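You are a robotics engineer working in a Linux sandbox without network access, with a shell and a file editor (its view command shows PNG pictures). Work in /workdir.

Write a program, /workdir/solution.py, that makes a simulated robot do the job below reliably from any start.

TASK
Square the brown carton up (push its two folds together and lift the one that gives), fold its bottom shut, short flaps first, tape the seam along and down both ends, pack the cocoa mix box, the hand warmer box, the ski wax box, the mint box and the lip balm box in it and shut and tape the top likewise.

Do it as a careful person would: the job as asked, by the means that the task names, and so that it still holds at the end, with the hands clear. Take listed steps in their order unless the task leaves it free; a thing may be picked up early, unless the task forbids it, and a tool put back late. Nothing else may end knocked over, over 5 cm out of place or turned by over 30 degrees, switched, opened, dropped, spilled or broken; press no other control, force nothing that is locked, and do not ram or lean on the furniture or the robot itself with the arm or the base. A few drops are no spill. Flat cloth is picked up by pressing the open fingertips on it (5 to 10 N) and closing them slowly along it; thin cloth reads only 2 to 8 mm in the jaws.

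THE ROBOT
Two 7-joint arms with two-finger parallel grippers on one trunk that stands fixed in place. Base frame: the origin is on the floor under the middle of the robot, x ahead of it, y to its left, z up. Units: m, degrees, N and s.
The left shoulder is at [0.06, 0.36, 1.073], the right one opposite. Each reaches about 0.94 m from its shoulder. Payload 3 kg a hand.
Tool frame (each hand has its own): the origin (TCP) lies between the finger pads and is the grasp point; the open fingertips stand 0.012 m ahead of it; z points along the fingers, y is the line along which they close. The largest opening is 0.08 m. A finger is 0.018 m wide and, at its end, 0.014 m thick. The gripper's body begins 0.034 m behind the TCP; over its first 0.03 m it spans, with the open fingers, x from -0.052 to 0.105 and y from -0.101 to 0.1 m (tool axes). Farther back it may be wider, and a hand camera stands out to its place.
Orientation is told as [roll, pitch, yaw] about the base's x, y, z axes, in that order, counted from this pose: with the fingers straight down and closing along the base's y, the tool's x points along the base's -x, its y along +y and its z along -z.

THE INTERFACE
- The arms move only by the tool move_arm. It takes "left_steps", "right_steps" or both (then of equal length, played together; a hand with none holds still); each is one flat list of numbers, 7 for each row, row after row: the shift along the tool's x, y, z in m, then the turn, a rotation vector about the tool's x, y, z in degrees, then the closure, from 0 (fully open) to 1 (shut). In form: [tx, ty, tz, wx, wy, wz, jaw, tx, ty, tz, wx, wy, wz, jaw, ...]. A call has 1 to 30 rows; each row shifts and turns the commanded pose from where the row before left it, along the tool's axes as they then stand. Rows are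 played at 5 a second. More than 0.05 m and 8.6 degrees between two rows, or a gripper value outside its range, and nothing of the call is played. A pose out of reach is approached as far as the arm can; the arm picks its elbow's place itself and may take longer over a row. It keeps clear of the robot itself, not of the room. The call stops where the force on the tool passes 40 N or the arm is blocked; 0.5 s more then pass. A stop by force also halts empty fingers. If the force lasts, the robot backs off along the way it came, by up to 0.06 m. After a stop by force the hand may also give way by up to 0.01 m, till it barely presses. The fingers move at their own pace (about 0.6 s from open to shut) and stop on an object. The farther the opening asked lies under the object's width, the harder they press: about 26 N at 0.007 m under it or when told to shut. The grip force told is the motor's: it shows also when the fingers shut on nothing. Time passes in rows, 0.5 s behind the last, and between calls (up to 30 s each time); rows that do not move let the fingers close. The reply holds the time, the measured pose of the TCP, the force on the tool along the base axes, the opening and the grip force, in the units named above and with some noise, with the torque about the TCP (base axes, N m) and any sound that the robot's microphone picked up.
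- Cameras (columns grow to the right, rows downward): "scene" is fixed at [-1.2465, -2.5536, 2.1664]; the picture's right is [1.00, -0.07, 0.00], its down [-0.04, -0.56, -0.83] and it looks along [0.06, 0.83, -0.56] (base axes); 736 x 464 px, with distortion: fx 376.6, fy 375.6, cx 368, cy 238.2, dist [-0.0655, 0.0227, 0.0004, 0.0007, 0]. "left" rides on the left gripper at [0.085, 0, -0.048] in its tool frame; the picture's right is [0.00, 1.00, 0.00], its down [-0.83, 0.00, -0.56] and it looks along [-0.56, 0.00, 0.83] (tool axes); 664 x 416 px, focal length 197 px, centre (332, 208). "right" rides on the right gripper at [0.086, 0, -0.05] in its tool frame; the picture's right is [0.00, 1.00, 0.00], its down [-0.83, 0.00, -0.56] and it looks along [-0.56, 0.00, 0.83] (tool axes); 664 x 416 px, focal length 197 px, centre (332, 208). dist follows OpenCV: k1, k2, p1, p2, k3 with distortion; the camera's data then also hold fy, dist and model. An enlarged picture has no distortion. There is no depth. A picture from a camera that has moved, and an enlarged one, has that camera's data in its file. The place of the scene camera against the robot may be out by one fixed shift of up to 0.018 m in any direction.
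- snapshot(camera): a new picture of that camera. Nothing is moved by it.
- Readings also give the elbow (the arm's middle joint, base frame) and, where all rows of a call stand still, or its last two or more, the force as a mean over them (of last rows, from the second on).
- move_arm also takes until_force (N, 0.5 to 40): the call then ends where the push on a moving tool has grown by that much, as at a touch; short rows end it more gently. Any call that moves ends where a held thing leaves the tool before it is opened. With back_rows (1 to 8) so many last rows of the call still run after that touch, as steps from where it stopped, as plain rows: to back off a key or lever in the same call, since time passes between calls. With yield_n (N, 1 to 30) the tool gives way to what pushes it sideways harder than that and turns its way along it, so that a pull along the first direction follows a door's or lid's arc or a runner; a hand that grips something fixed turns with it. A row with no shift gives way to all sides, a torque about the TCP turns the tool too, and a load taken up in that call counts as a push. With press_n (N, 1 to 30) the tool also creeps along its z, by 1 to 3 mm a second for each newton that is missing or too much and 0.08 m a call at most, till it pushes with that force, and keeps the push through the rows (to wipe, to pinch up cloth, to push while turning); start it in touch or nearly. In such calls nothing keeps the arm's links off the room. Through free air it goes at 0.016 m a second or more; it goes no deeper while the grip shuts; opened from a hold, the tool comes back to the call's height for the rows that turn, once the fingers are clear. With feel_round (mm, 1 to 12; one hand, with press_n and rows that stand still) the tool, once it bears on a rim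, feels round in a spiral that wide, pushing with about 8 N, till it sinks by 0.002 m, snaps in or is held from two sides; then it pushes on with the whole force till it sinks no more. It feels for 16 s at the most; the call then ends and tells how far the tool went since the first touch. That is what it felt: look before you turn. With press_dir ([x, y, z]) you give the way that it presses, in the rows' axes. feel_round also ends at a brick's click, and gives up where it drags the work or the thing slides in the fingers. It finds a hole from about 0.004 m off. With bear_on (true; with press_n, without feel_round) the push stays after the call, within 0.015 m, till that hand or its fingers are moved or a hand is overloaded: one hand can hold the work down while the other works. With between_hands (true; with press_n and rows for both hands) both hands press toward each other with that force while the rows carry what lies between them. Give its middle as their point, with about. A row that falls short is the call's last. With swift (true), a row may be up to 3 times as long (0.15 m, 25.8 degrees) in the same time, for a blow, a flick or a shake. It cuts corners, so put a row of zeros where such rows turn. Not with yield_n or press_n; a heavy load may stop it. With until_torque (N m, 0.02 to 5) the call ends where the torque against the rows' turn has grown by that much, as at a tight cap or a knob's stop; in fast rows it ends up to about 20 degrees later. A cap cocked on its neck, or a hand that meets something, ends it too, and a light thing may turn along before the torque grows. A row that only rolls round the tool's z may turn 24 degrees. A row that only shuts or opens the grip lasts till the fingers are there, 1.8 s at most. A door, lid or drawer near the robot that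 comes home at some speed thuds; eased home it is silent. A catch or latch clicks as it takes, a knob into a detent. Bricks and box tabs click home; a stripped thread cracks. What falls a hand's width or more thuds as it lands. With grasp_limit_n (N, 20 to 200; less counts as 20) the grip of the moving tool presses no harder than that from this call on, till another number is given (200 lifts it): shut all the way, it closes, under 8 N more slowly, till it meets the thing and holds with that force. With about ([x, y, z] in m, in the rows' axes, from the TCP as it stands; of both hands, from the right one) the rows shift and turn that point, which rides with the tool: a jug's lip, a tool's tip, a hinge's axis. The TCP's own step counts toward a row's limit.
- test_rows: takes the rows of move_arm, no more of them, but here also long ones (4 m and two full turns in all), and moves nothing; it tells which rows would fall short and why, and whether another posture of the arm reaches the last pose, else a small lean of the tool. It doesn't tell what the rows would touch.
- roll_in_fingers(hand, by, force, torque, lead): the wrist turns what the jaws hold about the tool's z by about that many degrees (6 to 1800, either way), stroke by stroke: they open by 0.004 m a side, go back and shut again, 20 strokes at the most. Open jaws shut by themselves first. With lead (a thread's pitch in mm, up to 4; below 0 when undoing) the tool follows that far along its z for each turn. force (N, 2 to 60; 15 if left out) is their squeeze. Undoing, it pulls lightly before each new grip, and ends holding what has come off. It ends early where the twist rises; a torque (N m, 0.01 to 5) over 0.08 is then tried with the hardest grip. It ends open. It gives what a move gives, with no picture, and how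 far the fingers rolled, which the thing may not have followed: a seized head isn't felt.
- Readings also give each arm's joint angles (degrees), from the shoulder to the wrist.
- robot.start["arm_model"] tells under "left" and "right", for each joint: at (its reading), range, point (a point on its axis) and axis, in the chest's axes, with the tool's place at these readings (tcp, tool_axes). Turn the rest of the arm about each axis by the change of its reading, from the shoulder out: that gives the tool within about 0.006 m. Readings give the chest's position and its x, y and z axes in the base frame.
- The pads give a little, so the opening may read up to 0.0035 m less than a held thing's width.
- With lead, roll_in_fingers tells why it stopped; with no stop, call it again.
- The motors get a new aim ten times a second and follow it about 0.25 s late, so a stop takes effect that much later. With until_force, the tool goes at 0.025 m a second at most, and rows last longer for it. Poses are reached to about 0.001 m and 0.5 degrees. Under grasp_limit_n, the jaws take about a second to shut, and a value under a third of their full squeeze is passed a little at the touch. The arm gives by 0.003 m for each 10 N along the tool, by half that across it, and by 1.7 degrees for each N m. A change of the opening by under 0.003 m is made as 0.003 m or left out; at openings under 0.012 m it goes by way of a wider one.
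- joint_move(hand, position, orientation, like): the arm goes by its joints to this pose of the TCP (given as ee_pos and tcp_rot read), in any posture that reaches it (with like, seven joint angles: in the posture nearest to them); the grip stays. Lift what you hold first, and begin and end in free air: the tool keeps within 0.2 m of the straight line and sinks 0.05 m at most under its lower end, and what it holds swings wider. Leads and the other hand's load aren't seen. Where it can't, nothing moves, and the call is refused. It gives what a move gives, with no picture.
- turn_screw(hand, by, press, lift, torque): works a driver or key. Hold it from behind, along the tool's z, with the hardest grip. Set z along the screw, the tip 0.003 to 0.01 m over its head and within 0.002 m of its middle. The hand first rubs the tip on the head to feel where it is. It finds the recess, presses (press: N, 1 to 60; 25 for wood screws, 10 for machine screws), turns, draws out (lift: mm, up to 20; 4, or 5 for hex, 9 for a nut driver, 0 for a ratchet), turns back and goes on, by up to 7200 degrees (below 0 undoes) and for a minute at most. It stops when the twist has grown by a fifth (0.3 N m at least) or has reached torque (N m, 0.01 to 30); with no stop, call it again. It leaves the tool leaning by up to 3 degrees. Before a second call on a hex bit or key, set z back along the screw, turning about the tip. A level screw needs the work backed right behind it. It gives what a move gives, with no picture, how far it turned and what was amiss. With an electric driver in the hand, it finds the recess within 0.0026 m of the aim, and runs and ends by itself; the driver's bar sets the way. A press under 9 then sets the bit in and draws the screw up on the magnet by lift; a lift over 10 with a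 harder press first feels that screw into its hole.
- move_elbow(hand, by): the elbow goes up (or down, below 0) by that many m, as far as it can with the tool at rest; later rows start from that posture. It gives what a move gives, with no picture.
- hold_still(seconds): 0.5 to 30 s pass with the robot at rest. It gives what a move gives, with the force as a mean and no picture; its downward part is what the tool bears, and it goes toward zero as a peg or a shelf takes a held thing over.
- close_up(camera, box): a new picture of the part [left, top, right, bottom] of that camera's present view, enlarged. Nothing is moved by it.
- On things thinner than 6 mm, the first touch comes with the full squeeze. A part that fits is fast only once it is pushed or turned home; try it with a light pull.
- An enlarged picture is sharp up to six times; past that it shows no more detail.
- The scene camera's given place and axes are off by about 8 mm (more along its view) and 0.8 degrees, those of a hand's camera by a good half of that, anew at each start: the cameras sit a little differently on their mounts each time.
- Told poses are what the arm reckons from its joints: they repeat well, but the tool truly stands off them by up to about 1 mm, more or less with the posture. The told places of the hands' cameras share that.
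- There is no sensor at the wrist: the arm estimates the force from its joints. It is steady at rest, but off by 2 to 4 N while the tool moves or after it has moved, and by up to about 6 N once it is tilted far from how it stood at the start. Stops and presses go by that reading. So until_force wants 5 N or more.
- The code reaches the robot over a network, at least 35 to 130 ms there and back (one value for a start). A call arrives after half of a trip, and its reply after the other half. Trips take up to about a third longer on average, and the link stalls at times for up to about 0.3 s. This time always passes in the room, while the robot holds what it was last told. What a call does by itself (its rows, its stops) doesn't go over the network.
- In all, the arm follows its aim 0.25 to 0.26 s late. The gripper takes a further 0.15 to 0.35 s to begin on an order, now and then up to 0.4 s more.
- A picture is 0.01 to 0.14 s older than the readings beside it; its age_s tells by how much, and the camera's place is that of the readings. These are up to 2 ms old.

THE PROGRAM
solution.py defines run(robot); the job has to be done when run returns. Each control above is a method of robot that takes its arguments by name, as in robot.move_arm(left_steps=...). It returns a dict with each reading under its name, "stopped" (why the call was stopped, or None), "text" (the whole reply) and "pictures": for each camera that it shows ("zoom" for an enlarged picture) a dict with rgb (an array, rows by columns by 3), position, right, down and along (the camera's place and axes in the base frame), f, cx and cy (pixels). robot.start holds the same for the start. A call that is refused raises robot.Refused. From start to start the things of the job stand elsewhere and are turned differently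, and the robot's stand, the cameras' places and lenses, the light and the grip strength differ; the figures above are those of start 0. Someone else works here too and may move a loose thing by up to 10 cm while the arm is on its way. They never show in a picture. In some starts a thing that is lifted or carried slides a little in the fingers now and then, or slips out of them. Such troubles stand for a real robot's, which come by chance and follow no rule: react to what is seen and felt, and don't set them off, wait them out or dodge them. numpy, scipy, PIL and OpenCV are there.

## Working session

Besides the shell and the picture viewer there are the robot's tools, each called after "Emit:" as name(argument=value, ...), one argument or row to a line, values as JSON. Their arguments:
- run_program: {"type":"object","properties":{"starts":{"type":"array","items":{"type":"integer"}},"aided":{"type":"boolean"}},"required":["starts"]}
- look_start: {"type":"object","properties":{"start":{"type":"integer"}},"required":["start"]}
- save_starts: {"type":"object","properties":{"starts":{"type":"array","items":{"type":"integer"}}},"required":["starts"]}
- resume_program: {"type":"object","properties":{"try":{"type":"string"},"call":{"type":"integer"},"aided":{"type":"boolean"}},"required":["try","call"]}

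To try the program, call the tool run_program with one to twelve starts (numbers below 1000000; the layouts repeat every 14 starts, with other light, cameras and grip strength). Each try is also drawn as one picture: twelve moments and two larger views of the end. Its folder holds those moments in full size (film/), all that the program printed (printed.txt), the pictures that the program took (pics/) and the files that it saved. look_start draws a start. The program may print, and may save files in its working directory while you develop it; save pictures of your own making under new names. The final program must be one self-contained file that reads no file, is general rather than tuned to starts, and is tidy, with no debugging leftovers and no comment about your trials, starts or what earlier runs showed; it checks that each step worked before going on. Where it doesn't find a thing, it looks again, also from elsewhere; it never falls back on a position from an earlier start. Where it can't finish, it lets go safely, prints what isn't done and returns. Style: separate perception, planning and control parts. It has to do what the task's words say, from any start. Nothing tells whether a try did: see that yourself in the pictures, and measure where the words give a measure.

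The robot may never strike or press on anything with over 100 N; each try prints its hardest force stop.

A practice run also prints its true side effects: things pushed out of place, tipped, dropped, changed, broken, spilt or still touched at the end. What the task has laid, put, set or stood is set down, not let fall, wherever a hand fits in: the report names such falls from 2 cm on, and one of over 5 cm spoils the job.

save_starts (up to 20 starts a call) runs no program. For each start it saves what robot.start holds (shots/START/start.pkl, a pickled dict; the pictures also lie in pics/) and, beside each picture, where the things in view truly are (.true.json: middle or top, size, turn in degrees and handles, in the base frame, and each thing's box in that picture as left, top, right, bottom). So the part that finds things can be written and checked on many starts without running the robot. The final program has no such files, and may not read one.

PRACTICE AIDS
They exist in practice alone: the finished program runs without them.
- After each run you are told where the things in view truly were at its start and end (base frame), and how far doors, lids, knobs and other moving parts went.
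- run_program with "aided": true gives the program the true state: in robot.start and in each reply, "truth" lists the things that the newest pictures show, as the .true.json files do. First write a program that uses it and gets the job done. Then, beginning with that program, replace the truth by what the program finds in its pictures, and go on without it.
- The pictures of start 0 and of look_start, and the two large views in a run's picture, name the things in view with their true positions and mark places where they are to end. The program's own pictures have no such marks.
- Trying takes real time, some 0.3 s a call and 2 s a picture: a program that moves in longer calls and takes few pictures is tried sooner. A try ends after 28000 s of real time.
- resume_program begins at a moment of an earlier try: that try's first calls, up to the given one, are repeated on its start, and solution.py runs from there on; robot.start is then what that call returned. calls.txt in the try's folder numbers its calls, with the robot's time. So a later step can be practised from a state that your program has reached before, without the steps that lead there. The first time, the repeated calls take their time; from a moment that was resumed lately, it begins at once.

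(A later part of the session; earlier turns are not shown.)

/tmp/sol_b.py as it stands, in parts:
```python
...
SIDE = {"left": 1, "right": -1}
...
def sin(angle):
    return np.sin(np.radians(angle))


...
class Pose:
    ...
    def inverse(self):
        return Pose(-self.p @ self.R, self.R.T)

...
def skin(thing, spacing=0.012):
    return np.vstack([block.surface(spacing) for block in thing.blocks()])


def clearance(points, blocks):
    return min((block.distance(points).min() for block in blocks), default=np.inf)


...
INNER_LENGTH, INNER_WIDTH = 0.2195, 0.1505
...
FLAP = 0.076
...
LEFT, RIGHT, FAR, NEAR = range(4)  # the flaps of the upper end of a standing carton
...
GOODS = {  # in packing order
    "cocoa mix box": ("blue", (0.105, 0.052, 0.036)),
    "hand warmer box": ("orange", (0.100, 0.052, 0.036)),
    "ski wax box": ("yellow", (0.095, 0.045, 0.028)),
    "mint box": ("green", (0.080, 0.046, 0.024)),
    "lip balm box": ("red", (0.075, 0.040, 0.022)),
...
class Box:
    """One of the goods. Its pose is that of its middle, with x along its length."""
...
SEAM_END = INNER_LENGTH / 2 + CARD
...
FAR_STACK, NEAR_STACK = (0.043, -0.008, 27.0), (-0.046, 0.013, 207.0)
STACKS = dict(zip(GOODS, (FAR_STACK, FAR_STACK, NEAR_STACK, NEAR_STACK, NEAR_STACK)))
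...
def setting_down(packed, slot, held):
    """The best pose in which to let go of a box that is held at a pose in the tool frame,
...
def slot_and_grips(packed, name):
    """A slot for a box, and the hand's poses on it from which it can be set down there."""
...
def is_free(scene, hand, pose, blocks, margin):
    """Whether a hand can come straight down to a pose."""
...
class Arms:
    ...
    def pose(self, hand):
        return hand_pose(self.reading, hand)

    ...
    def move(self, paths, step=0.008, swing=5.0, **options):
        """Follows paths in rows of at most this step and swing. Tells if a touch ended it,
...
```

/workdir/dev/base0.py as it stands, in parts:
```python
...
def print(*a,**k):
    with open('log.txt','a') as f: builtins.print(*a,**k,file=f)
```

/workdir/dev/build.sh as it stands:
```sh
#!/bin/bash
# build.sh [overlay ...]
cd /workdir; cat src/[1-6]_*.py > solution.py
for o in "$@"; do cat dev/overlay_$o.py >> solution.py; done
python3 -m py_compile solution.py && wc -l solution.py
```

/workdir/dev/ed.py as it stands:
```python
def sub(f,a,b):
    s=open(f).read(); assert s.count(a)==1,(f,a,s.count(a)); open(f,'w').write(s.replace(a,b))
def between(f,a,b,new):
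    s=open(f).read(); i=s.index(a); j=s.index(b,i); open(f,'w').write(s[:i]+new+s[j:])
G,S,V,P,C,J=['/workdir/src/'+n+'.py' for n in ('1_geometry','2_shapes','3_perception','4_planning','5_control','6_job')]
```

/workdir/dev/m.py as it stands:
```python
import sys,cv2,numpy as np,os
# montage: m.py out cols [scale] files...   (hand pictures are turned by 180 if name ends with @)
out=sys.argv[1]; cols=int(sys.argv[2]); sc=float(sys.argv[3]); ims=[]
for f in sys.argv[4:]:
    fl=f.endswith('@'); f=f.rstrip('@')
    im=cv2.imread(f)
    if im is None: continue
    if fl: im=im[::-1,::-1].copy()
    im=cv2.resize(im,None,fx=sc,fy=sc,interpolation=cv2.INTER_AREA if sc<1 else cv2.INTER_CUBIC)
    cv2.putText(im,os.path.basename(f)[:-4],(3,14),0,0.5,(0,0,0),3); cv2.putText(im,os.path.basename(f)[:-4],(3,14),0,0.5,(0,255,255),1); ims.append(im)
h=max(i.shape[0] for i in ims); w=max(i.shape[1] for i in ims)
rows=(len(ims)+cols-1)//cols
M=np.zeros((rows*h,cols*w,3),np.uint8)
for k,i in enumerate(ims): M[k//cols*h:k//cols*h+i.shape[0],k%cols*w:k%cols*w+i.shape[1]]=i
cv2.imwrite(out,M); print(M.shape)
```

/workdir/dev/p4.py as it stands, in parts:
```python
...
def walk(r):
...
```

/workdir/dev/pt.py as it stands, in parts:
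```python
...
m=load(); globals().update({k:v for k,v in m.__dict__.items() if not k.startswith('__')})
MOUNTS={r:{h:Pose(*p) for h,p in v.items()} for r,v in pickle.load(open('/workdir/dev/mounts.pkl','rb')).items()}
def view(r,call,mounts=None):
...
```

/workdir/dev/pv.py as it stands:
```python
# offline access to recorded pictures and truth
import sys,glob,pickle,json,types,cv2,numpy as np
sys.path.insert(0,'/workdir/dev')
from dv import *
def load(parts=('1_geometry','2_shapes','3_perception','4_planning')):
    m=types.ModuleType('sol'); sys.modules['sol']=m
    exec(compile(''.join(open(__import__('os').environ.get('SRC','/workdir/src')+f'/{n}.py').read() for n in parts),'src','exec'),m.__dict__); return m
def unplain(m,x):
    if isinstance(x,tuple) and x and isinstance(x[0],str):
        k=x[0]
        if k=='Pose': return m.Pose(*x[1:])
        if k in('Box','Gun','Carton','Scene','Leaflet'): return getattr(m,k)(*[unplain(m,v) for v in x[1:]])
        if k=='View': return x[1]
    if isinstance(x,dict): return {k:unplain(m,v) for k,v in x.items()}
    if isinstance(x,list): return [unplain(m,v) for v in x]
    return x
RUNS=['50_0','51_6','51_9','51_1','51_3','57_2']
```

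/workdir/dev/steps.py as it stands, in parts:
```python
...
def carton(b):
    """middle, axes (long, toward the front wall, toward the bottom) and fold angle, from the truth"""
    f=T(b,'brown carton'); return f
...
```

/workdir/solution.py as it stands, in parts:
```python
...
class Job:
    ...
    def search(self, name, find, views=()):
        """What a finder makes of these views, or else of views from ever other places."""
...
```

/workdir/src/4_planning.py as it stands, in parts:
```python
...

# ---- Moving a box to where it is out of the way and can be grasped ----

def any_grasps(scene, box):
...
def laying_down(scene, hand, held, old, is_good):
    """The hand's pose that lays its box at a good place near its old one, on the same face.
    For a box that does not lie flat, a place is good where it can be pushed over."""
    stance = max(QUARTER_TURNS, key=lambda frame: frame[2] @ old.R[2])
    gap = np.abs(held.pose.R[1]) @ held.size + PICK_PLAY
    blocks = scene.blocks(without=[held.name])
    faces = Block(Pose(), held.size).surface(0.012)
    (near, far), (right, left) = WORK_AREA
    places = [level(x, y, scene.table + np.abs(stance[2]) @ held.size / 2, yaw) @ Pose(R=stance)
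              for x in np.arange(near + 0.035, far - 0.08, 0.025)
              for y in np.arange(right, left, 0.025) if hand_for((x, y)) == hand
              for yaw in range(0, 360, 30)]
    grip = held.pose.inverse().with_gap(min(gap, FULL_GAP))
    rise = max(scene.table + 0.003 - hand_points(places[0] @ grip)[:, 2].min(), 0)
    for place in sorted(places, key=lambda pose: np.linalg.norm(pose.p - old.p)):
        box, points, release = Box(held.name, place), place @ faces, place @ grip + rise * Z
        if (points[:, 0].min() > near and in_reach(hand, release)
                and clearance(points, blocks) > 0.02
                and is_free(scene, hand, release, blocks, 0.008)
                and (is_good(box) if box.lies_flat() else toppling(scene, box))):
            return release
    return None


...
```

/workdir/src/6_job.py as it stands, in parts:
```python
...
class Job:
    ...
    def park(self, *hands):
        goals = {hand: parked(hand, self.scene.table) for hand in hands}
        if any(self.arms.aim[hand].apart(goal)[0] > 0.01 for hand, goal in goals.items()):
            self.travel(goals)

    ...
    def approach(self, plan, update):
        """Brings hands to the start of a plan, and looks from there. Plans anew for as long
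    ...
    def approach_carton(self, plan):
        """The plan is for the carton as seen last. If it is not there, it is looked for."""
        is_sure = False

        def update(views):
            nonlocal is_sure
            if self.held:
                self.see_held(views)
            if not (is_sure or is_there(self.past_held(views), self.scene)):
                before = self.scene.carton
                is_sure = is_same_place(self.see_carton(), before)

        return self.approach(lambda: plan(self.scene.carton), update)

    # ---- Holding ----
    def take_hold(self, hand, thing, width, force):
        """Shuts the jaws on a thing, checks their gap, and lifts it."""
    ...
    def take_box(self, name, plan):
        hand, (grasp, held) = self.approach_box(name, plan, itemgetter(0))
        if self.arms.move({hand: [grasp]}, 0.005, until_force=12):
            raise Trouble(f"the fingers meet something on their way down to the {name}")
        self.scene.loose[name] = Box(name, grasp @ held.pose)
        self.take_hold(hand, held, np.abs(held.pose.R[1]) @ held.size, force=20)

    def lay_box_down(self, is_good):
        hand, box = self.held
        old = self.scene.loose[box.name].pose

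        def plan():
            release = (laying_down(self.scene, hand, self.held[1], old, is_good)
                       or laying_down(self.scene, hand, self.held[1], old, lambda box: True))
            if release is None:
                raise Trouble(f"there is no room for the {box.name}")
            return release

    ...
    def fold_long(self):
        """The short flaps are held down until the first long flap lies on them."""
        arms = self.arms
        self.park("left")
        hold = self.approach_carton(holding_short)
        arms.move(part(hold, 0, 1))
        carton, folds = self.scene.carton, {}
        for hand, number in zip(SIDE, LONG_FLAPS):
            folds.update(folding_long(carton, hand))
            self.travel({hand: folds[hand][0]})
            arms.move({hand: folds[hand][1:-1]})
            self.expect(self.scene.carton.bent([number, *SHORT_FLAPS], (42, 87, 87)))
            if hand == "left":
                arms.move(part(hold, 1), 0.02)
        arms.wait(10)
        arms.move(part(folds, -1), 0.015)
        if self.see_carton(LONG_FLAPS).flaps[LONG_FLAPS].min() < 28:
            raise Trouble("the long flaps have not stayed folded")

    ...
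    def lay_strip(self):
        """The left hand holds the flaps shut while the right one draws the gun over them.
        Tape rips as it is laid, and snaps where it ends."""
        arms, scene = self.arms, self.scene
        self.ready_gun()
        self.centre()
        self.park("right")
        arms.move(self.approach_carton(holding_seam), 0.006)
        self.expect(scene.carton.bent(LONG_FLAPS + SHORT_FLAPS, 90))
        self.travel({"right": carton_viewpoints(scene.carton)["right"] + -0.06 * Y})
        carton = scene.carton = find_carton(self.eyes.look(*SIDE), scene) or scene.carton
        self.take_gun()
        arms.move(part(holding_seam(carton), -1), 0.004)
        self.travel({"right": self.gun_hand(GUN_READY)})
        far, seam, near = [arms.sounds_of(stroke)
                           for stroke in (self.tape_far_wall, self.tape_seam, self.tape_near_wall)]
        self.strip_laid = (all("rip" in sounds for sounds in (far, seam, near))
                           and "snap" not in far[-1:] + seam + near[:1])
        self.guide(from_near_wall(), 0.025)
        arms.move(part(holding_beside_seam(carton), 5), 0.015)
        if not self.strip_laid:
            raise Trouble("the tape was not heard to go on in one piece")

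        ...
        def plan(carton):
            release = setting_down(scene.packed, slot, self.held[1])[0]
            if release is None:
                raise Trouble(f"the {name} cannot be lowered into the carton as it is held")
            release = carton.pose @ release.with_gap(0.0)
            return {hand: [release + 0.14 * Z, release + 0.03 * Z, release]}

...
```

```bash
cd /workdir; sed -n 236,287p runs/087_start1055/log.txt | cut -c1-150 | grep -v "wait\|grip\|see box \[256"
```

```text
  238 t528.5 search>travel l[612,118,1090]F[0,-1,1]w79.8 q[23,10,-4,104,14,69,7] r[567,-218,1090]F[-1,2,-1]w80.1 q[23,-5,-11,121,13,63,14] bT-75 fT-72
   see carton [239, 240]: standing[658,-61,740] yaw-15.1 skew-0.9 [-72,-73,-2,1,90,90,90,90] ag0.96  
== pack the cocoa mix box (call 240, t 528.5)
  241 t532.1 park>travel r[559,-400,1079]F[-3,0,-1]w80.1 q[14,-9,-18,127,-3,61,-3] bT-75 fT-72 [680,12,792]-15/90
  242 t536.0 approach>travel l[816,185,842]F[-1,-1,1]w73.9 q[14,57,-10,66,39,59,78] bT-75 fT-72 [680,12,792]-15/90
   see box [243]: cocoa mix box[816,148,758] yaw-90.2 tilt0 ag0.97  
  244 t537.0 approach_box>approach l[817,184,842]F[-1,0,1]w73.9 q[14,58,-10,65,39,59,78] bT-75 fT-72 [680,12,792]-15/90
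  245 t540.3 pack>take_box l[817,184,772]F[-2,-1,1]w73.9 q[13,66,-8,61,40,56,76] bT-75 fT-72 [680,12,792]-15/90
  249 t547.4 take_hold>let_go l[817,184,833]F[-1,-1,2]w80.1 q[15,59,-11,65,41,59,77] bT-75 fT-72 [680,12,792]-15/90
TROUBLE pack the cocoa mix box the cocoa mix box is not in the fingers
== recover (call 249)
  250 t548.8 recover>draw_off l[817,184,853]F[-1,-1,2]w80.1 q[16,57,-12,66,41,60,78] bT-75 fT-72 [680,12,792]-15/90
  251 t551.3 recover>draw_off l[817,184,1036]F[-1,-1,0]w80.1 q[15,46,-13,58,36,76,87] bT-75 fT-72 [680,12,792]-15/90
  252 t555.3 search>travel l[611,118,1089]F[-1,-1,1]w80.1 q[23,9,-3,104,14,68,8] r[567,-220,1090]F[-3,0,-1]w80.1 q[21,-5,-10,122,13,63,14] bT-75 fT-72
   see carton [253, 254]: standing[658,-61,740] yaw-15.1 skew-1.0 [-72,-72,-2,1,90,90,90,90] ag0.96  
  255 t559.0 park>travel l[560,280,1080]F[-1,0,1]w80.1 q[17,-7,-8,126,-1,62,10] r[561,-400,1080]F[-4,1,-1]w80.1 q[17,-9,-21,126,-4,62,-2] bT-75 fT-72 
   see gun [256, 257]: tape gun[862,-581,769] yaw4.4 tilt0 ag0.91  
== pack the cocoa mix box (call 257, t 559.0)
  258 t565.1 approach>travel l[762,107,842]F[-1,0,1]w73.9 q[7,49,10,82,31,46,-98] fT-72 [680,12,792]-15/90
   see box [259]: cocoa mix box[763,69,758] yaw89.0 tilt0 ag0.98  
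  260 t566.4 approach_box>approach l[764,106,842]F[-1,0,0]w73.9 q[8,50,10,81,31,47,-98] fT-72 [680,12,792]-15/90
  261 t569.8 shift>take_box l[764,106,773]F[0,-1,0]w73.9 q[7,58,11,78,31,43,-101] fT-72 [680,12,792]-15/90
  264 t574.4 take_box>take_hold l[763,106,822]F[-1,-1,-2]w51.0 q[8,52,9,81,32,46,-100] fT-72 [680,12,792]-15/90
  265 t577.2 lay_box_down>travel l[791,137,813]F[0,0,0]w51.0 q[6,56,8,74,31,48,-100] fT-74 [672,-11,777]-27/45
   see held [266]: cocoa mix box[791,100,800] yaw89.7 tilt1 ag0.95 moved[-1,1,1][0,1,-1]  
  267 t579.6 shift>lay_box_down l[791,138,773]F[0,0,1]w51.0 q[6,61,8,71,30,47,-100] fT-68 [667,-11,766]-31/29
  269 t582.5 lay_box_down>let_go l[791,137,852]F[-1,0,1]w75.0 q[6,52,8,75,29,51,-96] bT-74 fT-68 [667,-11,766]-31/29
   see box [270]: cocoa mix box[792,101,758] yaw91.4 tilt0 ag0.96  
  271 t588.9 approach>travel l[792,137,843]F[-1,0,2]w75.0 q[26,55,-19,72,49,57,77] bT-74 fT-68 [667,-11,766]-31/29
   see box [272]: cocoa mix box[791,104,758] yaw91.0 tilt0 ag0.97  
  273 t589.8 approach_box>approach l[791,140,842]F[-1,0,2]w75.0 q[25,55,-19,73,49,57,77] bT-74 fT-68 [667,-11,766]-31/29
  274 t593.2 pack>take_box l[792,140,773]F[-1,0,1]w75.0 q[24,62,-16,69,51,53,75] fT-68 [667,-11,766]-31/29
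  277 t597.7 take_box>take_hold l[791,140,823]F[-1,0,0]w51.0 q[24,56,-18,72,49,56,76] bT-74 fT-68 [667,-12,766]-31/29
  278 t602.2 approach>travel l[706,-79,957]F[-1,0,0]w51.0 q[46,50,-18,62,11,66,43] bT-74 fT-69 [645,-48,792]-31/90
   see held [279]: cocoa mix box[682,-84,927] yaw12.5 tilt30 ag0.97 moved[-1,1,0][0,0,0]  
   see there [279]: False  
  280 t605.2 search>travel l[613,118,1090]F[0,-1,-2]w51.0 q[37,10,-19,103,17,70,5] r[566,-221,1090]F[-1,2,0]w80.1 q[24,-5,-13,122,13,64,14] bT-74 fT-6
   see carton [281, 282]: standing[606,-112,740] yaw-30.8 skew0.3 [-71,-74,1,0,90,90,90,90] ag0.96 MOVED 0.073 16  
  283 t608.1 approach>travel l[645,-108,975]F[-1,0,0]w51.0 q[50,40,-16,76,11,61,29] bT-74 fT-69 [645,-48,792]-31/90 left hand out of reach, approached
```

```bash
cd /workdir; d=runs/087_start1055; python3 dev/m.py v/a.png 3 0.75 $d/s243.png@ $d/s253.png@ $d/s259.png@ $d/s266.png@ $d/s272.png@ $d/s279.png@
```

```text
(624, 1494, 3)
```

View /workdir/v/a.png

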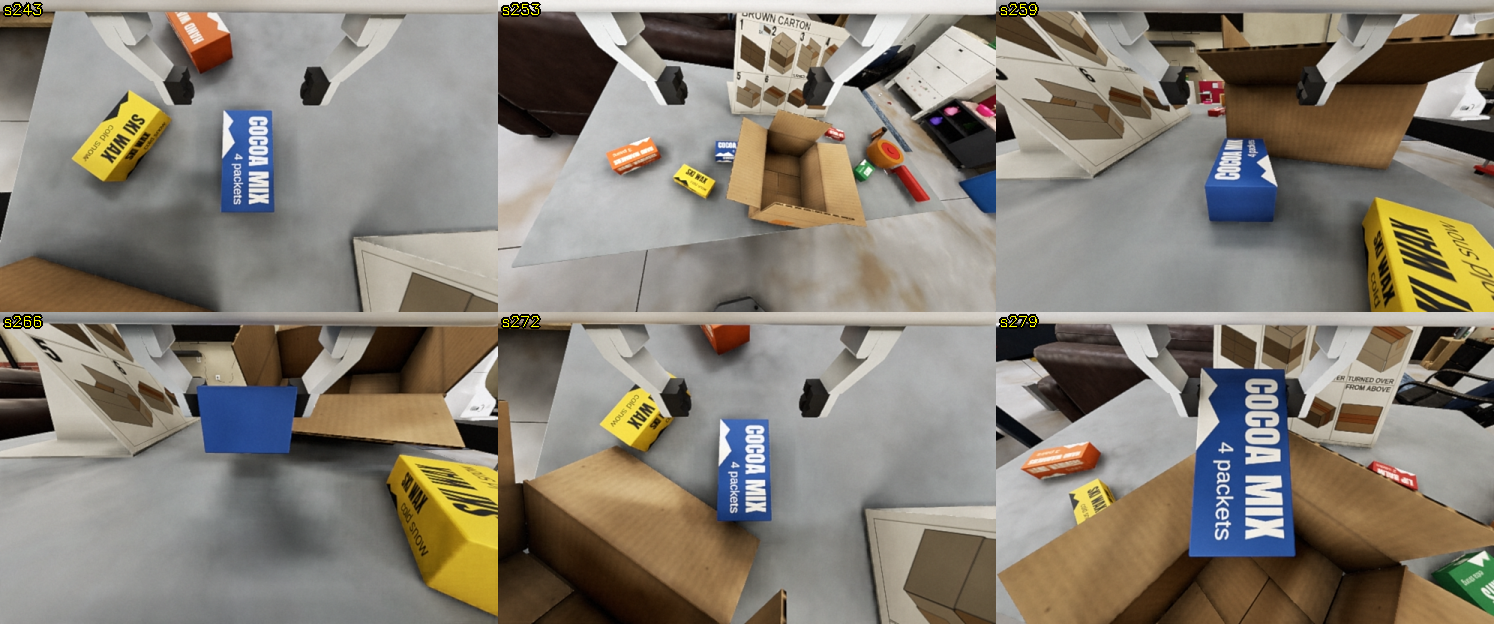

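```bash
cd /workdir; sed -n 1,130p src/4_planning.py
```

```text
# ======================================================================================
# Planning: paths are lists of hand poses, by hand
# ======================================================================================

SHOULDER = np.array([0.06, 0.36, 1.073])
FULL_STRETCH = 0.712  # from a shoulder to its wrist
USUAL_TABLE = 0.75  # a table's height, until it has been measured
WORK_PLACE = (0.66, -0.06)  # where both arms can work on the carton
WORK_YAW = -15.0
WORK_AREA = ((0.555, 0.92), (-0.5, 0.42))  # x and y within which boxes may be laid
GUN_PLACE = (0.7, -0.42)  # where the right hand can get at the gun from all sides
SPREAD = -68.0  # about where the long flaps stay once they have been spread

SEAM_END = INNER_LENGTH / 2 + CARD
TAPE_DOWN = 0.046  # how far the tape runs down the end walls: nearly to their middle
FAR_SLOPE, NEAR_SLOPE = 106.0, 3.0  # of the gun on these walls
CUTTING_SLOPE = 50.0
GUN_GRIP = Pose((-0.171, HANDLE.pose.p[1], -0.006), tool(pitch=14))  # in the gun's frame
GUN_READY = (SEAM_END + 0.035, 0.01, 50, -0.17, 40)  # the key at which the gun comes and goes

# Two stacks of boxes, askew so that the fingers find room: middle and yaw in the carton.
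FAR_STACK, NEAR_STACK = (0.043, -0.008, 27.0), (-0.046, 0.013, 207.0)
STACKS = dict(zip(GOODS, (FAR_STACK, FAR_STACK, NEAR_STACK, NEAR_STACK, NEAR_STACK)))
FLOOR, RIM = 2 * CARD - 0.001, LONG_HINGE + SHORT_HINGE - 0.002  # inside, over the table
PICK_PLAY, RELEASE_PLAY = 0.022, 0.008  # of the jaws round a box
GRASP_DEPTH = 0.004  # of the TCP under a box's top


def placed(frame, paths):
    return {hand: [frame @ pose for pose in path] for hand, path in paths.items()}


def part(paths, start, stop=None):
    return {hand: path[start:stop] for hand, path in paths.items()}


def work_pose(table):
    return level(*WORK_PLACE, table, WORK_YAW)


# ---- Reach and ways through free air ----

def wrist_twist(hand, orientation):
    """The twist of an orientation, within the turn that this hand's last joint has."""
    return nearest(swing_and_twist(orientation)[1], -45 * SIDE[hand])


def toward_shoulder(hand, point):
    return unit((SHOULDER * (1, SIDE[hand], 1) - point) * (1, 1, 0))


def shoulder_and_wrist(hand, pose):
    shoulder, fingers = SHOULDER * (1, SIDE[hand], 1), pose.R[:, 2]
    aside = unit(np.cross(fingers, np.cross(shoulder - pose.p, fingers)))
    return shoulder, pose.p - 0.207 * fingers + 0.088 * aside


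def stretch(hand, pose):
    return np.linalg.norm(np.subtract(*shoulder_and_wrist(hand, pose)))


def in_reach(hand, pose):
    heading = -toward_shoulder(hand, pose @ (-0.207 * Z))
    last_joint = SIDE[hand] * (wrist_twist(hand, pose.R) - bearing(heading))
    outward = pose.R[:, 2] @ heading  # the wrist cannot bend far up close to the robot
    return outward < stretch(hand, pose) < FULL_STRETCH and -203 < last_joint < 112


def forearm_points(hand, pose):
    """About where the underside of the forearm is."""
    shoulder, wrist = shoulder_and_wrist(hand, pose)
    along = unit(shoulder + 0.15 * Z - wrist)
    grid = np.mgrid[-0.03:0.25:0.02, -0.12:0.125:0.01].reshape(2, -1).T
    return wrist + grid @ (along, unit(np.cross(along, Z))) - 0.055 * Z


def transit(scene, starts, twists, goals, load=None):
    """Up, across and down again, as low as is safe. A load is given in the tool frame."""
    ends = {hand: (swing_and_twist(starts[hand].R)[0], swing_and_twist(goal.R)[0],
                   twists[hand], wrist_twist(hand, goal.R)) for hand, goal in goals.items()}
    count = 1 + int(max(max(starts[hand].apart(goals[hand])[0] / 0.035,
                            np.hypot(np.linalg.norm(s1 - s0), t1 - t0) / 7)
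                        for hand, (s0, s1, t0, t1) in ends.items()))
    blocks = scene.blocks(without=[load.name] if load else [])
    carried = [block.surface(0.02) for block in load.blocks()] if load else []
    paths = {}
    for hand, (s0, s1, t0, t1) in ends.items():
        start, goal = starts[hand], goals[hand]
        gap = start.gap if goal.gap is None else goal.gap
        way = [Pose(start.p + k * (goal.p - start.p),
                    turn(s0 + k * (s1 - s0)) @ tool(t0 + k * (t1 - t0)), gap)
               for k in np.linspace(0, 1, count + 1)]
        clouds = [np.vstack([hand_points(pose), *(pose @ c for c in carried)]) for pose in way]
        for floor in scene.table + np.arange(0.075, 0.3, 0.025):
            lifts = [max(floor - cloud[:, 2].min(), 0) * Z for cloud in clouds]
            if clearance(np.vstack([c + up for c, up in zip(clouds, lifts)]), blocks) > 0.025:
                break
        way = [pose + up for pose, up in zip(way, lifts)]
        paths[hand] = [way[0].with_gap(None), *way[1:], goal]
    return paths


def rising(hand, pose, table):
    """For a hand that is down at the work: just off it, and well above it."""
    rise = min(table + 0.26 - hand_points(pose)[:, 2].min(), 0.2)
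    if rise <= 0:
        return []
    inward = toward_shoulder(hand, pose.p)
    above = [pose + ((rise + 0.02) * Z + back * inward) for back in (0, 0.02, 0.04, 0.06, -0.04)]
    return [pose + 0.02 * Z, next((pose for pose in above if in_reach(hand, pose)), above[0])]


def parked(hand, table):
    return Pose((0.56, WORK_PLACE[1] + 0.34 * SIDE[hand], table + 0.34), tool(), FULL_GAP)


def carton_viewpoints(carton):
    """Both hands above the carton, one to each side of it."""
    frame = level(*carton.pose.p, WORK_YAW / 2)
    return {hand: frame @ Pose((-0.07, 0.17 * side, 0.35), tool(0, -4, -12 * side), FULL_GAP)
            for hand, side in SIDE.items()}


def lookouts(scene):
    """One after another, poses of both hands from which to look over the table."""
    if scene.carton:
        yield carton_viewpoints(scene.carton)
    for x, y, yaw in ((0.58, 0.36, 0), (0.72, 0.3, 50), (0.76, 0.2, 100)):
        yield {hand: Pose((x, WORK_PLACE[1] + side * y, scene.table + 0.33),
                          tool(-side * yaw), FULL_GAP) for hand, side in SIDE.items()}
```

```bash
cd /workdir; cat > /tmp/e.py <<'E'
import sys; sys.path.insert(0,'/workdir/dev')
from ed import *
sub(P,'''                and clearance(points, blocks) > 0.02
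                and is_free(scene, hand, release, blocks, 0.008)
''','''                and all(clearance(points + up * Z, blocks) > 0.02 for up in (0, 0.05, 0.1))
                and is_free(scene, hand, release, blocks, 0.008)
''')
sub(P,'''# ---- Moving a box to where it is out of the way and can be grasped ----
''','''def from_under_flaps(carton, box):
    """The shift that draws a box out from under a long flap that is spread over it."""
    points = carton.pose.inverse() @ skin(box)
    side = np.sign(points[:, 1].mean())
    overhang = FLAP * -sin(carton.flaps[LEFT if side > 0 else RIGHT]) + 0.015
    out = side * points[np.abs(points[:, 0]) < SEAM_END + 0.01, 1] - INNER_WIDTH / 2
    nearest_out = out.min(initial=overhang)
    is_under = carton.stance == "standing" and 0 < nearest_out < overhang
    return is_under * side * (overhang - nearest_out) * carton.pose.R[:, 1]


# ---- Moving a box to where it is out of the way and can be grasped ----
''')
sub(J,'''        self.take_hold(hand, held, np.abs(held.pose.R[1]) @ held.size, force=20)
''','''        self.take_hold(hand, held, np.abs(held.pose.R[1]) @ held.size, force=20)
        aside = from_under_flaps(self.scene.carton, self.scene.loose[name])
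        if aside.any():
            self.arms.move({hand: [self.arms.aim[hand] + aside]})
''')
sub(J,'''        is_sure = False

        def update(views):
''','''        is_sure = False

        def paths():
            paths = plan(self.scene.carton)
            self.park(*(hand for hand in SIDE if hand not in paths))
            return paths

        def update(views):
''')
sub(J,"        return self.approach(lambda: plan(self.scene.carton), update)\n","        return self.approach(paths, update)\n")
sub(J,'''        self.park("left")
        hold = self.approach_carton(holding_short)''','''        hold = self.approach_carton(holding_short)''')
sub(J,'''        self.park("right")
        arms.move(self.approach_carton(holding_seam), 0.006)''','''        arms.move(self.approach_carton(holding_seam), 0.006)''')
E
python3 /tmp/e.py; cat > /tmp/g3.py <<'E'
import sys; sys.path.insert(0,'/workdir/dev')
from pt import *
F,N=FAR_STACK,NEAR_STACK
for order in ((F,F,N,N,N),(F,N,F,N,N),(F,N,N,F,F)):
    m.STACKS.update(zip(GOODS,order)); packed={}; print(order)
    for name,(_,size) in GOODS.items():
        slot,grips=slot_and_grips(packed,name)
        out=[]
        for g in grips[:3]:
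            rel,short=setting_down(packed,slot,Box(name,g.inverse())); b=rel@g.inverse()
            out.append(f'off{g.p[0]*1000:.0f} tilt{np.degrees(np.arcsin(abs(b.R[2,0]))):.0f} short{short*1000:.0f} fall{(b.p[2]-slot.p[2]-size[2]/2)*1000:.0f}')
        print('  ',name[:8],(slot.p*1000).round(),round(slot.yaw),len(grips),out)
        packed[name]=Box(name,slot+size[2]/2*Z)
E
python3 /tmp/g3.py
```

```text
((0.043, -0.008, 27.0), (0.043, -0.008, 27.0), (-0.046, 0.013, 207.0), (-0.046, 0.013, 207.0), (-0.046, 0.013, 207.0))
   cocoa mi [43. -8.  7.] 27 5 ['off36 tilt30 short-2 fall22', 'off36 tilt36 short-2 fall25', 'off36 tilt37 short-2 fall26']
   hand war [43. -8. 43.] 27 10 ['off0 tilt5 short-2 fall2', 'off0 tilt5 short-2 fall2', 'off0 tilt10 short-2 fall6']
   ski wax  [-46.  13.   7.] -153 3 ['off32 tilt42 short-2 fall26', 'off32 tilt41 short2 fall30', 'off32 tilt35 short6 fall31']
   mint box [-46.  13.  35.] -153 6 ['off24 tilt28 short-2 fall15', 'off24 tilt30 short-2 fall16', 'off24 tilt36 short-2 fall19']
   lip balm [-46.  13.  59.] -153 10 ['off0 tilt0 short-2 fall-2', 'off22 tilt15 short-2 fall7', 'off0 tilt5 short-2 fall1']
((0.043, -0.008, 27.0), (-0.046, 0.013, 207.0), (0.043, -0.008, 27.0), (-0.046, 0.013, 207.0), (-0.046, 0.013, 207.0))
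   cocoa mi [43. -8.  7.] 27 5 ['off36 tilt30 short-2 fall22', 'off36 tilt36 short-2 fall25', 'off36 tilt37 short-2 fall26']
   hand war [-46.  13.   7.] -153 4 ['off34 tilt30 short-2 fall21', 'off34 tilt36 short-2 fall24', 'off34 tilt37 short-2 fall24']
   ski wax  [43. -8. 43.] 27 10 ['off0 tilt15 short-2 fall10', 'off32 tilt20 short-2 fall13', 'off0 tilt15 short-2 fall10']
   mint box [-46.  13.  43.] -153 10 ['off24 tilt25 short-2 fall14', 'off24 tilt28 short-2 fall15', 'off24 tilt30 short-2 fall16']
   lip balm [-46.  13.  67.] -153 10 ['off0 tilt0 short-2 fall-2', 'off22 tilt15 short-2 fall7', 'off0 tilt5 short-2 fall1']
((0.043, -0.008, 27.0), (-0.046, 0.013, 207.0), (-0.046, 0.013, 207.0), (0.043, -0.008, 27.0), (0.043, -0.008, 27.0))
   cocoa mi [43. -8.  7.] 27 5 ['off36 tilt30 short-2 fall22', 'off36 tilt36 short-2 fall25', 'off36 tilt37 short-2 fall26']
   hand war [-46.  13.   7.] -153 4 ['off34 tilt30 short-2 fall21', 'off34 tilt36 short-2 fall24', 'off34 tilt37 short-2 fall24']
   ski wax  [-46.  13.  43.] -153 10 ['off0 tilt15 short-2 fall10', 'off0 tilt15 short-2 fall10', 'off32 tilt25 short-2 fall17']
   mint box [43. -8. 43.] 27 10 ['off24 tilt25 short-2 fall14', 'off24 tilt28 short-2 fall15', 'off24 tilt30 short-2 fall16']
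   lip balm [43. -8. 67.] 27 10 ['off0 tilt0 short-2 fall-2', 'off22 tilt15 short-2 fall7', 'off0 tilt5 short-2 fall1']
```

```bash
cd /workdir; dev/build.sh log check; export OMP_NUM_THREADS=1 OPENBLAS_NUM_THREADS=1; (for i in 0 1 2 3 4 5 6; do python3 dev/mock.py $i | tail -1; done & for i in 7 8 9 10 11 12 13; do python3 dev/mock.py $i | tail -1; done; wait); cat dev/overlay_stop.py; cat dev/resume.py | head -30
```

```text
2574 solution.py
mock done 7  {}
mock done 0 drag:rig {'drag': 14, 'take_box': 11, 'draw_off': 12}
mock done 8  {}
mock done 1  {}
mock done 2  {}
mock done 9 drag:lef {}
mock done 3  {}
mock done 10  {}
mock done 4  {}
mock done 11  {'travel': 16, 'approach': 16, 'take_box': 10, 'draw_off': 10}
mock done 5  {}
mock done 12  {}
mock done 13  {}
mock done 6 drag:rig {'take_box': 9, 'draw_off': 11}

_st0=Job.steps
def _stop_steps(s):
    L=_st0(s); return L[:[w for w,_ in L].index('tip the carton on its end')]
Job.steps=_stop_steps
# resume.py RUN_NUMBER CALL : appends an overlay that restores the job's state as it was at that call
import sys,glob,pickle,base64
a=sys.argv[1].split("_"); d=glob.glob(f"/workdir/runs/{int(a[0]):03d}_"+("start"+a[1] if len(a)>1 else "*")+"/")[0]; D=pickle.load(open(d+"dev.pkl","rb"))
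if len(sys.argv)<3: print({k:v[0] for k,v in D['states'].items()}); sys.exit()
c=int(sys.argv[2]); blob=base64.b64encode(pickle.dumps(D['states'][c])).decode()
open('/workdir/solution.py','a').write(f'''

import base64
def unplain(x):
    if isinstance(x,tuple) and x and isinstance(x[0],str):
        k=x[0]
        if k=='Pose': return Pose(*x[1:])
        if k in('Box','Gun','Carton','Scene','Leaflet'): return globals()[k](*[unplain(v) for v in x[1:]])
    if isinstance(x,dict): return {{k:unplain(v) for k,v in x.items()}}
    if isinstance(x,list): return [unplain(v) for v in x]
    return x
_all_steps=Job.steps
def _resumed(s):
    what,scene,home,mounts=pickle.loads(base64.b64decode("{blob}"))
    s.scene,s.gun_home=unplain(scene),unplain(home); DEV['call']={c}; s.surveyed=True
    if mounts is not None: s.eyes.mounts=unplain(mounts)
    steps=_all_steps(s); return steps[[w for w,_ in steps].index(what):]
Job.steps=_resumed
''')
print(d,c,D['states'][c][0])
```

```bash
cd /workdir; python3 dev/resume.py 87_1055 257
```

```text
/workdir/runs/087_start1055/ 257 pack the cocoa mix box
```

Emit:
resume_program(
  try="087_start1055",
  call=257,
  aided=true,
)

```text
start 1055: the program ran to its end; ended at 978 s after 188 calls; force stops 0; side effects: cocoa mix box was let fall 2 cm into its place; ski wax box was let fall 2 cm into its place; picture: runs/088_start1055/film.png
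truly, at the start (base frame, m): brown carton middle [0.722, -0.046, 0.742], turned -89.0 degrees; cocoa mix box middle [0.803, 0.141, 0.758], turned 126.0 degrees; brown carton inside top [0.678, -0.047, 0.818], turned -89.0 degrees; hand warmer box middle [0.748, 0.326, 0.758], turned 120.0 degrees; ski wax box middle [0.673, 0.176, 0.754], turned -122.0 degrees; mint box middle [0.762, -0.386, 0.752], turned -169.0 degrees; lip balm box middle [0.857, -0.359, 0.751], turned 71.0 degrees; brown carton left bottom flap middle [0.637, -0.013, 0.748], turned to 0.0 degrees (shut 90.0, open 0.0); brown carton back bottom flap middle [0.637, -0.198, 0.751], turned to 0.0 degrees (shut 90.0, open 0.0); brown carton left wall middle [0.722, -0.011, 0.748], turned to 2.0 degrees (shut 90.0, open 0.0); brown carton front bottom flap middle [0.634, -0.048, 0.742], turned to 0.0 degrees (shut 90.0, open 0.0); brown carton left top flap middle [0.807, -0.01, 0.748], turned to 0.0 degrees (shut 90.0, open 0.0); brown carton back wall middle [0.725, -0.196, 0.751], turned to 178.0 degrees (shut 90.0, open 0.0); brown carton front top flap middle [0.811, -0.045, 0.742], turned to 0.0 degrees (shut 90.0, open 0.0)
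truly, at the end (base frame, m): brown carton middle [0.687, 0.011, 0.792], turned -13.0 degrees; red tape gun middle [0.721, -0.544, 0.769], turned 5.0 degrees; brown carton back top flap middle [0.661, -0.101, 0.843], turned to 90.3 degrees (shut 90.0, open 0.0); brown carton back wall middle [0.652, -0.139, 0.792], turned to 90.0 degrees (shut 90.0, open 0.0); brown carton front top flap middle [0.679, -0.026, 0.843], turned to 90.3 degrees (shut 90.0, open 0.0); brown carton left top flap middle [0.598, -0.047, 0.839], turned to 90.0 degrees (shut 90.0, open 0.0); brown carton left wall middle [0.561, -0.038, 0.792], turned to 90.0 degrees (shut 90.0, open 0.0); brown carton right top flap middle [0.742, -0.08, 0.839], turned to 90.0 degrees (shut 90.0, open 0.0)
truly, parts that move: brown carton left bottom flap turns from 90 (shut) to 0 (open) degrees: 0 at the start, 0 to 99.2 on the way, 89.7 at the end; brown carton back bottom flap turns from 90 (shut) to 0 (open) degrees: 0 at the start, -122.8 to 90.3 on the way, 90 at the end; brown carton left wall turns from 90 (shut) to 0 (open) degrees: 2 at the start, 2 to 135 on the way, 90 at the end; brown carton front bottom flap turns from 90 (shut) to 0 (open) degrees: 0 at the start, -120.9 to 90.4 on the way, 90 at the end; brown carton left top flap turns from 90 (shut) to 0 (open) degrees: 0 at the start, 0 to 102.5 on the way, 90 at the end; brown carton back wall turns from 90 (shut) to 0 (open) degrees: 178 at the start, 45 to 178 on the way, 90 at the end; brown carton front top flap turns from 90 (shut) to 0 (open) degrees: 0 at the start, -120.4 to 90.4 on the way, 90.3 at the end; brown carton back top flap turns from 90 (shut) to 0 (open) degrees: 0 at the start, -124.6 to 90.3 on the way, 90.3 at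 the end
```

```bash
cd /workdir; head -34 runs/088_start1055/log.txt | sed 's/ q\[[^]]*\]//g' | cut -c1-130 | grep -v "wait\|grip"; dev/build.sh log check
```

```text
== pack the cocoa mix box (call 257, t 0)
  258 t564.6 approach>travel l[762,107,843]F[-1,0,1]w73.9 fT-72 [680,12,792]-15/90
   see box [259]: cocoa mix box[763,69,758] yaw88.9 tilt0 ag0.98  
  260 t565.9 approach_box>approach l[763,105,841]F[0,1,0]w73.9 fT-72 [680,12,792]-15/90
  261 t569.2 shift>take_box l[764,105,772]F[-1,0,1]w73.9 fT-72 [680,12,792]-15/90
  264 t573.8 take_box>take_hold l[763,105,823]F[-1,0,0]w51.0 fT-72 [680,12,792]-15/90
  265 t576.1 shift>take_box l[781,170,823]F[-1,-1,-1]w51.0 fT-72 [680,12,792]-15/90
  266 t579.4 lay_box_down>travel l[783,182,811]F[-2,0,-1]w51.0 fT-72 [680,12,792]-15/90
   see held [267]: cocoa mix box[765,151,798] yaw59.4 tilt0 ag0.95 moved[0,0,1][0,0,-1]  
  268 t581.8 shift>lay_box_down l[783,182,773]F[-1,1,2]w51.0 bT-75 fT-72 [680,12,792]-15/90
  270 t584.7 lay_box_down>let_go l[783,182,851]F[-2,0,0]w75.0 bT-75 fT-72 [680,12,792]-15/90
   see box [271]: cocoa mix box[765,151,758] yaw60.3 tilt0 ag0.98  
  272 t591.1 approach>travel l[784,182,842]F[-1,0,0]w75.0 fT-72 [680,12,792]-15/90
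   see box [273]: cocoa mix box[765,152,758] yaw59.9 tilt0 ag0.97  
  274 t592.0 approach_box>approach l[783,184,842]F[-1,0,0]w75.0 fT-72 [680,12,792]-15/90
  275 t595.4 pack>take_box l[784,185,773]F[-1,0,1]w75.0 bT-75 fT-72 [680,12,792]-15/90
  278 t599.7 take_box>take_hold l[783,184,823]F[-1,0,-2]w51.0 fT-72 [680,12,792]-15/90
  279 t603.9 approach>travel l[708,-77,958]F[-2,-1,0]w51.0 bT-75 fT-72 [680,12,792]-15/90
   see held [280]: cocoa mix box[684,-82,925] yaw12.9 tilt31 ag0.97 moved[-1,0,-2][1,-1,0]  
   see there [280]: True  
  281 t605.7 approach_carton>approach l[706,-79,960]F[-1,-2,0]w51.0 bT-75 fT-72 [680,12,792]-15/90
  282 t608.2 pack l[706,-79,850]F[-1,-1,0]w51.0 bT-75 fT-72 [680,12,792]-15/90
  283 t610.4 pack l[706,-79,820]F[-1,-1,0]w51.0 bT-75 fT-72 [680,12,792]-15/90
  285 t613.9 pack>let_go l[707,-78,950]F[-2,-1,1]w59.9 bT-75 fT-72 [680,12,792]-15/90
   see box [286]: cocoa mix box[691,-82,765] yaw11.2 tilt0 ag0.98  
  287 t617.5 park>travel l[558,280,1079]F[-2,-2,1]w79.8 bT-75 fT-72 [680,12,792]-15/90
  288 t619.5 unwind>unwind l[559,280,1079]F[-2,0,1]w79.8 bT-75 fT-72 [680,12,792]-15/90
== pack the hand warmer box (call 288, t 619.5)
2574 solution.py
```

View /workdir/runs/087_start1051/film.png

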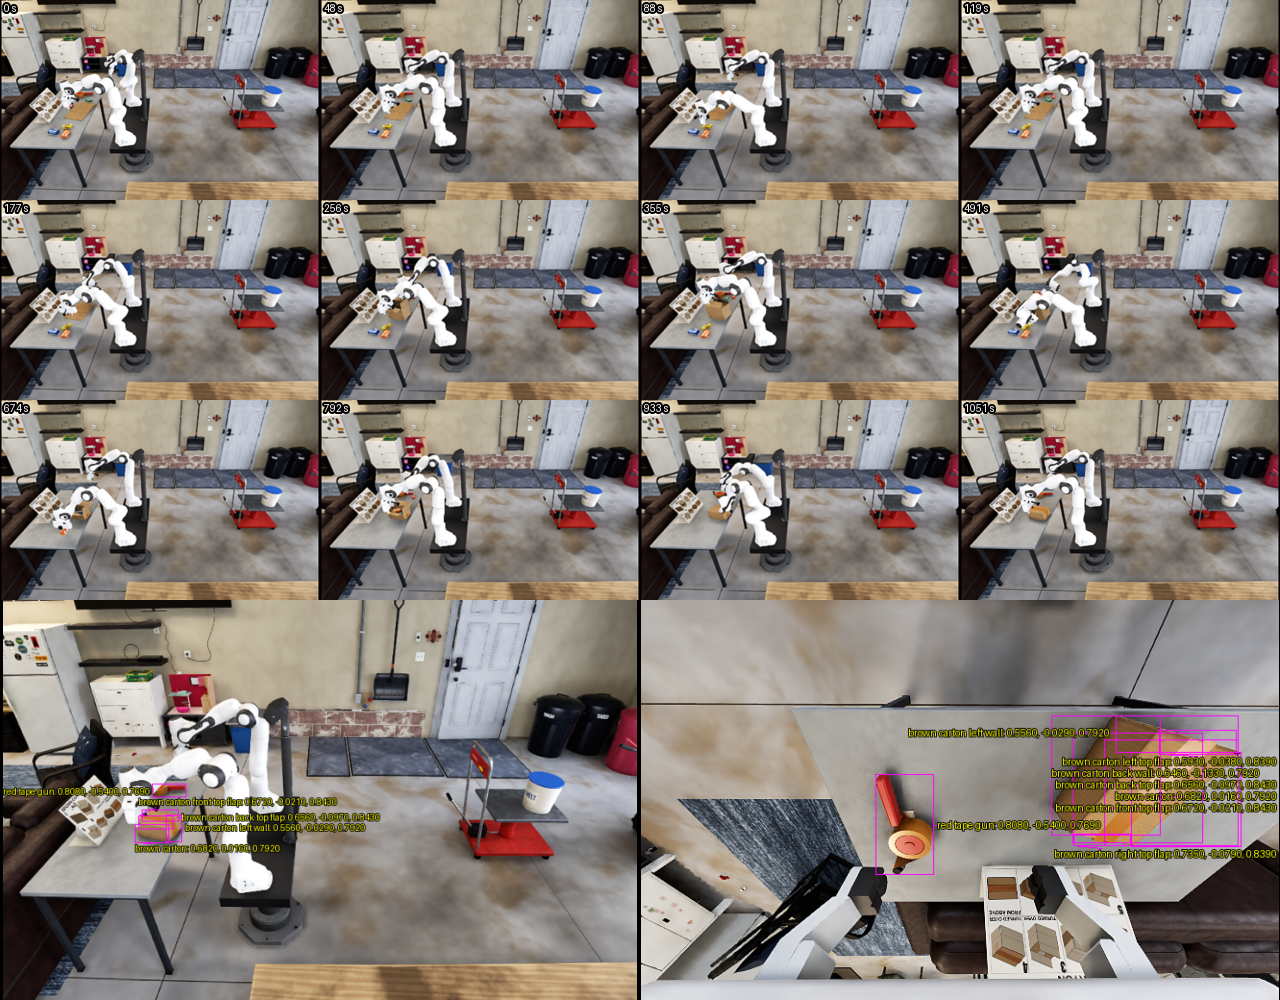

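```bash
cd /workdir; cp -r src bak/src_16c; dev/build.sh; cat > dev/tidy.py <<'E'
import ast,re,collections
s=open('/workdir/solution.py').read(); t=ast.parse(s)
for i,l in enumerate(s.splitlines(),1):
    if len(l)>100 or l!=l.rstrip(): print('LONG/WS',i,len(l))
    if re.search(r'truth|debug|TODO|start \d|run \d|\blog\(|open\(|pickle|import os',l): print('WORD',i,l.strip()[:90])
words=collections.Counter(re.findall(r'[A-Za-z_]\w*',s))
for n in ast.walk(t):
    names=[]
    if isinstance(n,(ast.FunctionDef,ast.ClassDef)): names=[n.name]
    if isinstance(n,ast.Name) and isinstance(n.ctx,ast.Store): names=[n.id]
    if isinstance(n,ast.Attribute) and isinstance(n.ctx,ast.Store): names=[n.attr]
    if isinstance(n,(ast.Import,ast.ImportFrom)): names=[a.asname or a.name for a in n.names]
    for x in names:
        if words[x]<2 and not x.startswith('_') and x!='run': print('UNUSED',x,n.lineno)
    if isinstance(n,ast.FunctionDef):
        loads={x.id for x in ast.walk(n) if isinstance(x,ast.Name) and isinstance(x.ctx,ast.Load)}
        stores={x.id for x in ast.walk(n) if isinstance(x,ast.Name) and isinstance(x.ctx,ast.Store)}|{a.arg for a in n.args.args}
        for x in stores-loads-{'_','self','cls'}: print('UNUSED LOCAL',x,n.name)
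E
python3 dev/tidy.py; head -40 solution.py
```

```text
2423 solution.py
WORD 349 def is_open(self):
WORD 1939 if scene.carton.is_open() and is_inside(inside):
"""Erects a flat carton, tapes its bottom, packs five boxes in it and tapes its top.

Parts: geometry, the shapes of the things, perception, planning, control, and the job that
ties them together. Units are metres, degrees, newtons and seconds.
"""

from contextlib import suppress
from copy import copy
from dataclasses import dataclass, field, replace
from functools import cached_property, lru_cache
from itertools import islice, product
from operator import itemgetter

import cv2
import numpy as np
from scipy.spatial.transform import Rotation


# ======================================================================================
# Geometry
# ======================================================================================

X, Y, Z = np.eye(3)
DOWN = np.diag([-1.0, 1.0, -1.0])  # a tool with its fingers down, closing along y
SIDE = {"left": 1, "right": -1}
CUBE = np.array(list(product((-0.5, 0.5), repeat=3)))
QUARTER_TURNS = np.round(Rotation.create_group("O").as_matrix())  # those that keep a cube


class Trouble(Exception):
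    """A step did not go as planned."""


def sin(angle):
    return np.sin(np.radians(angle))


def cos(angle):
    return np.cos(np.radians(angle))
```

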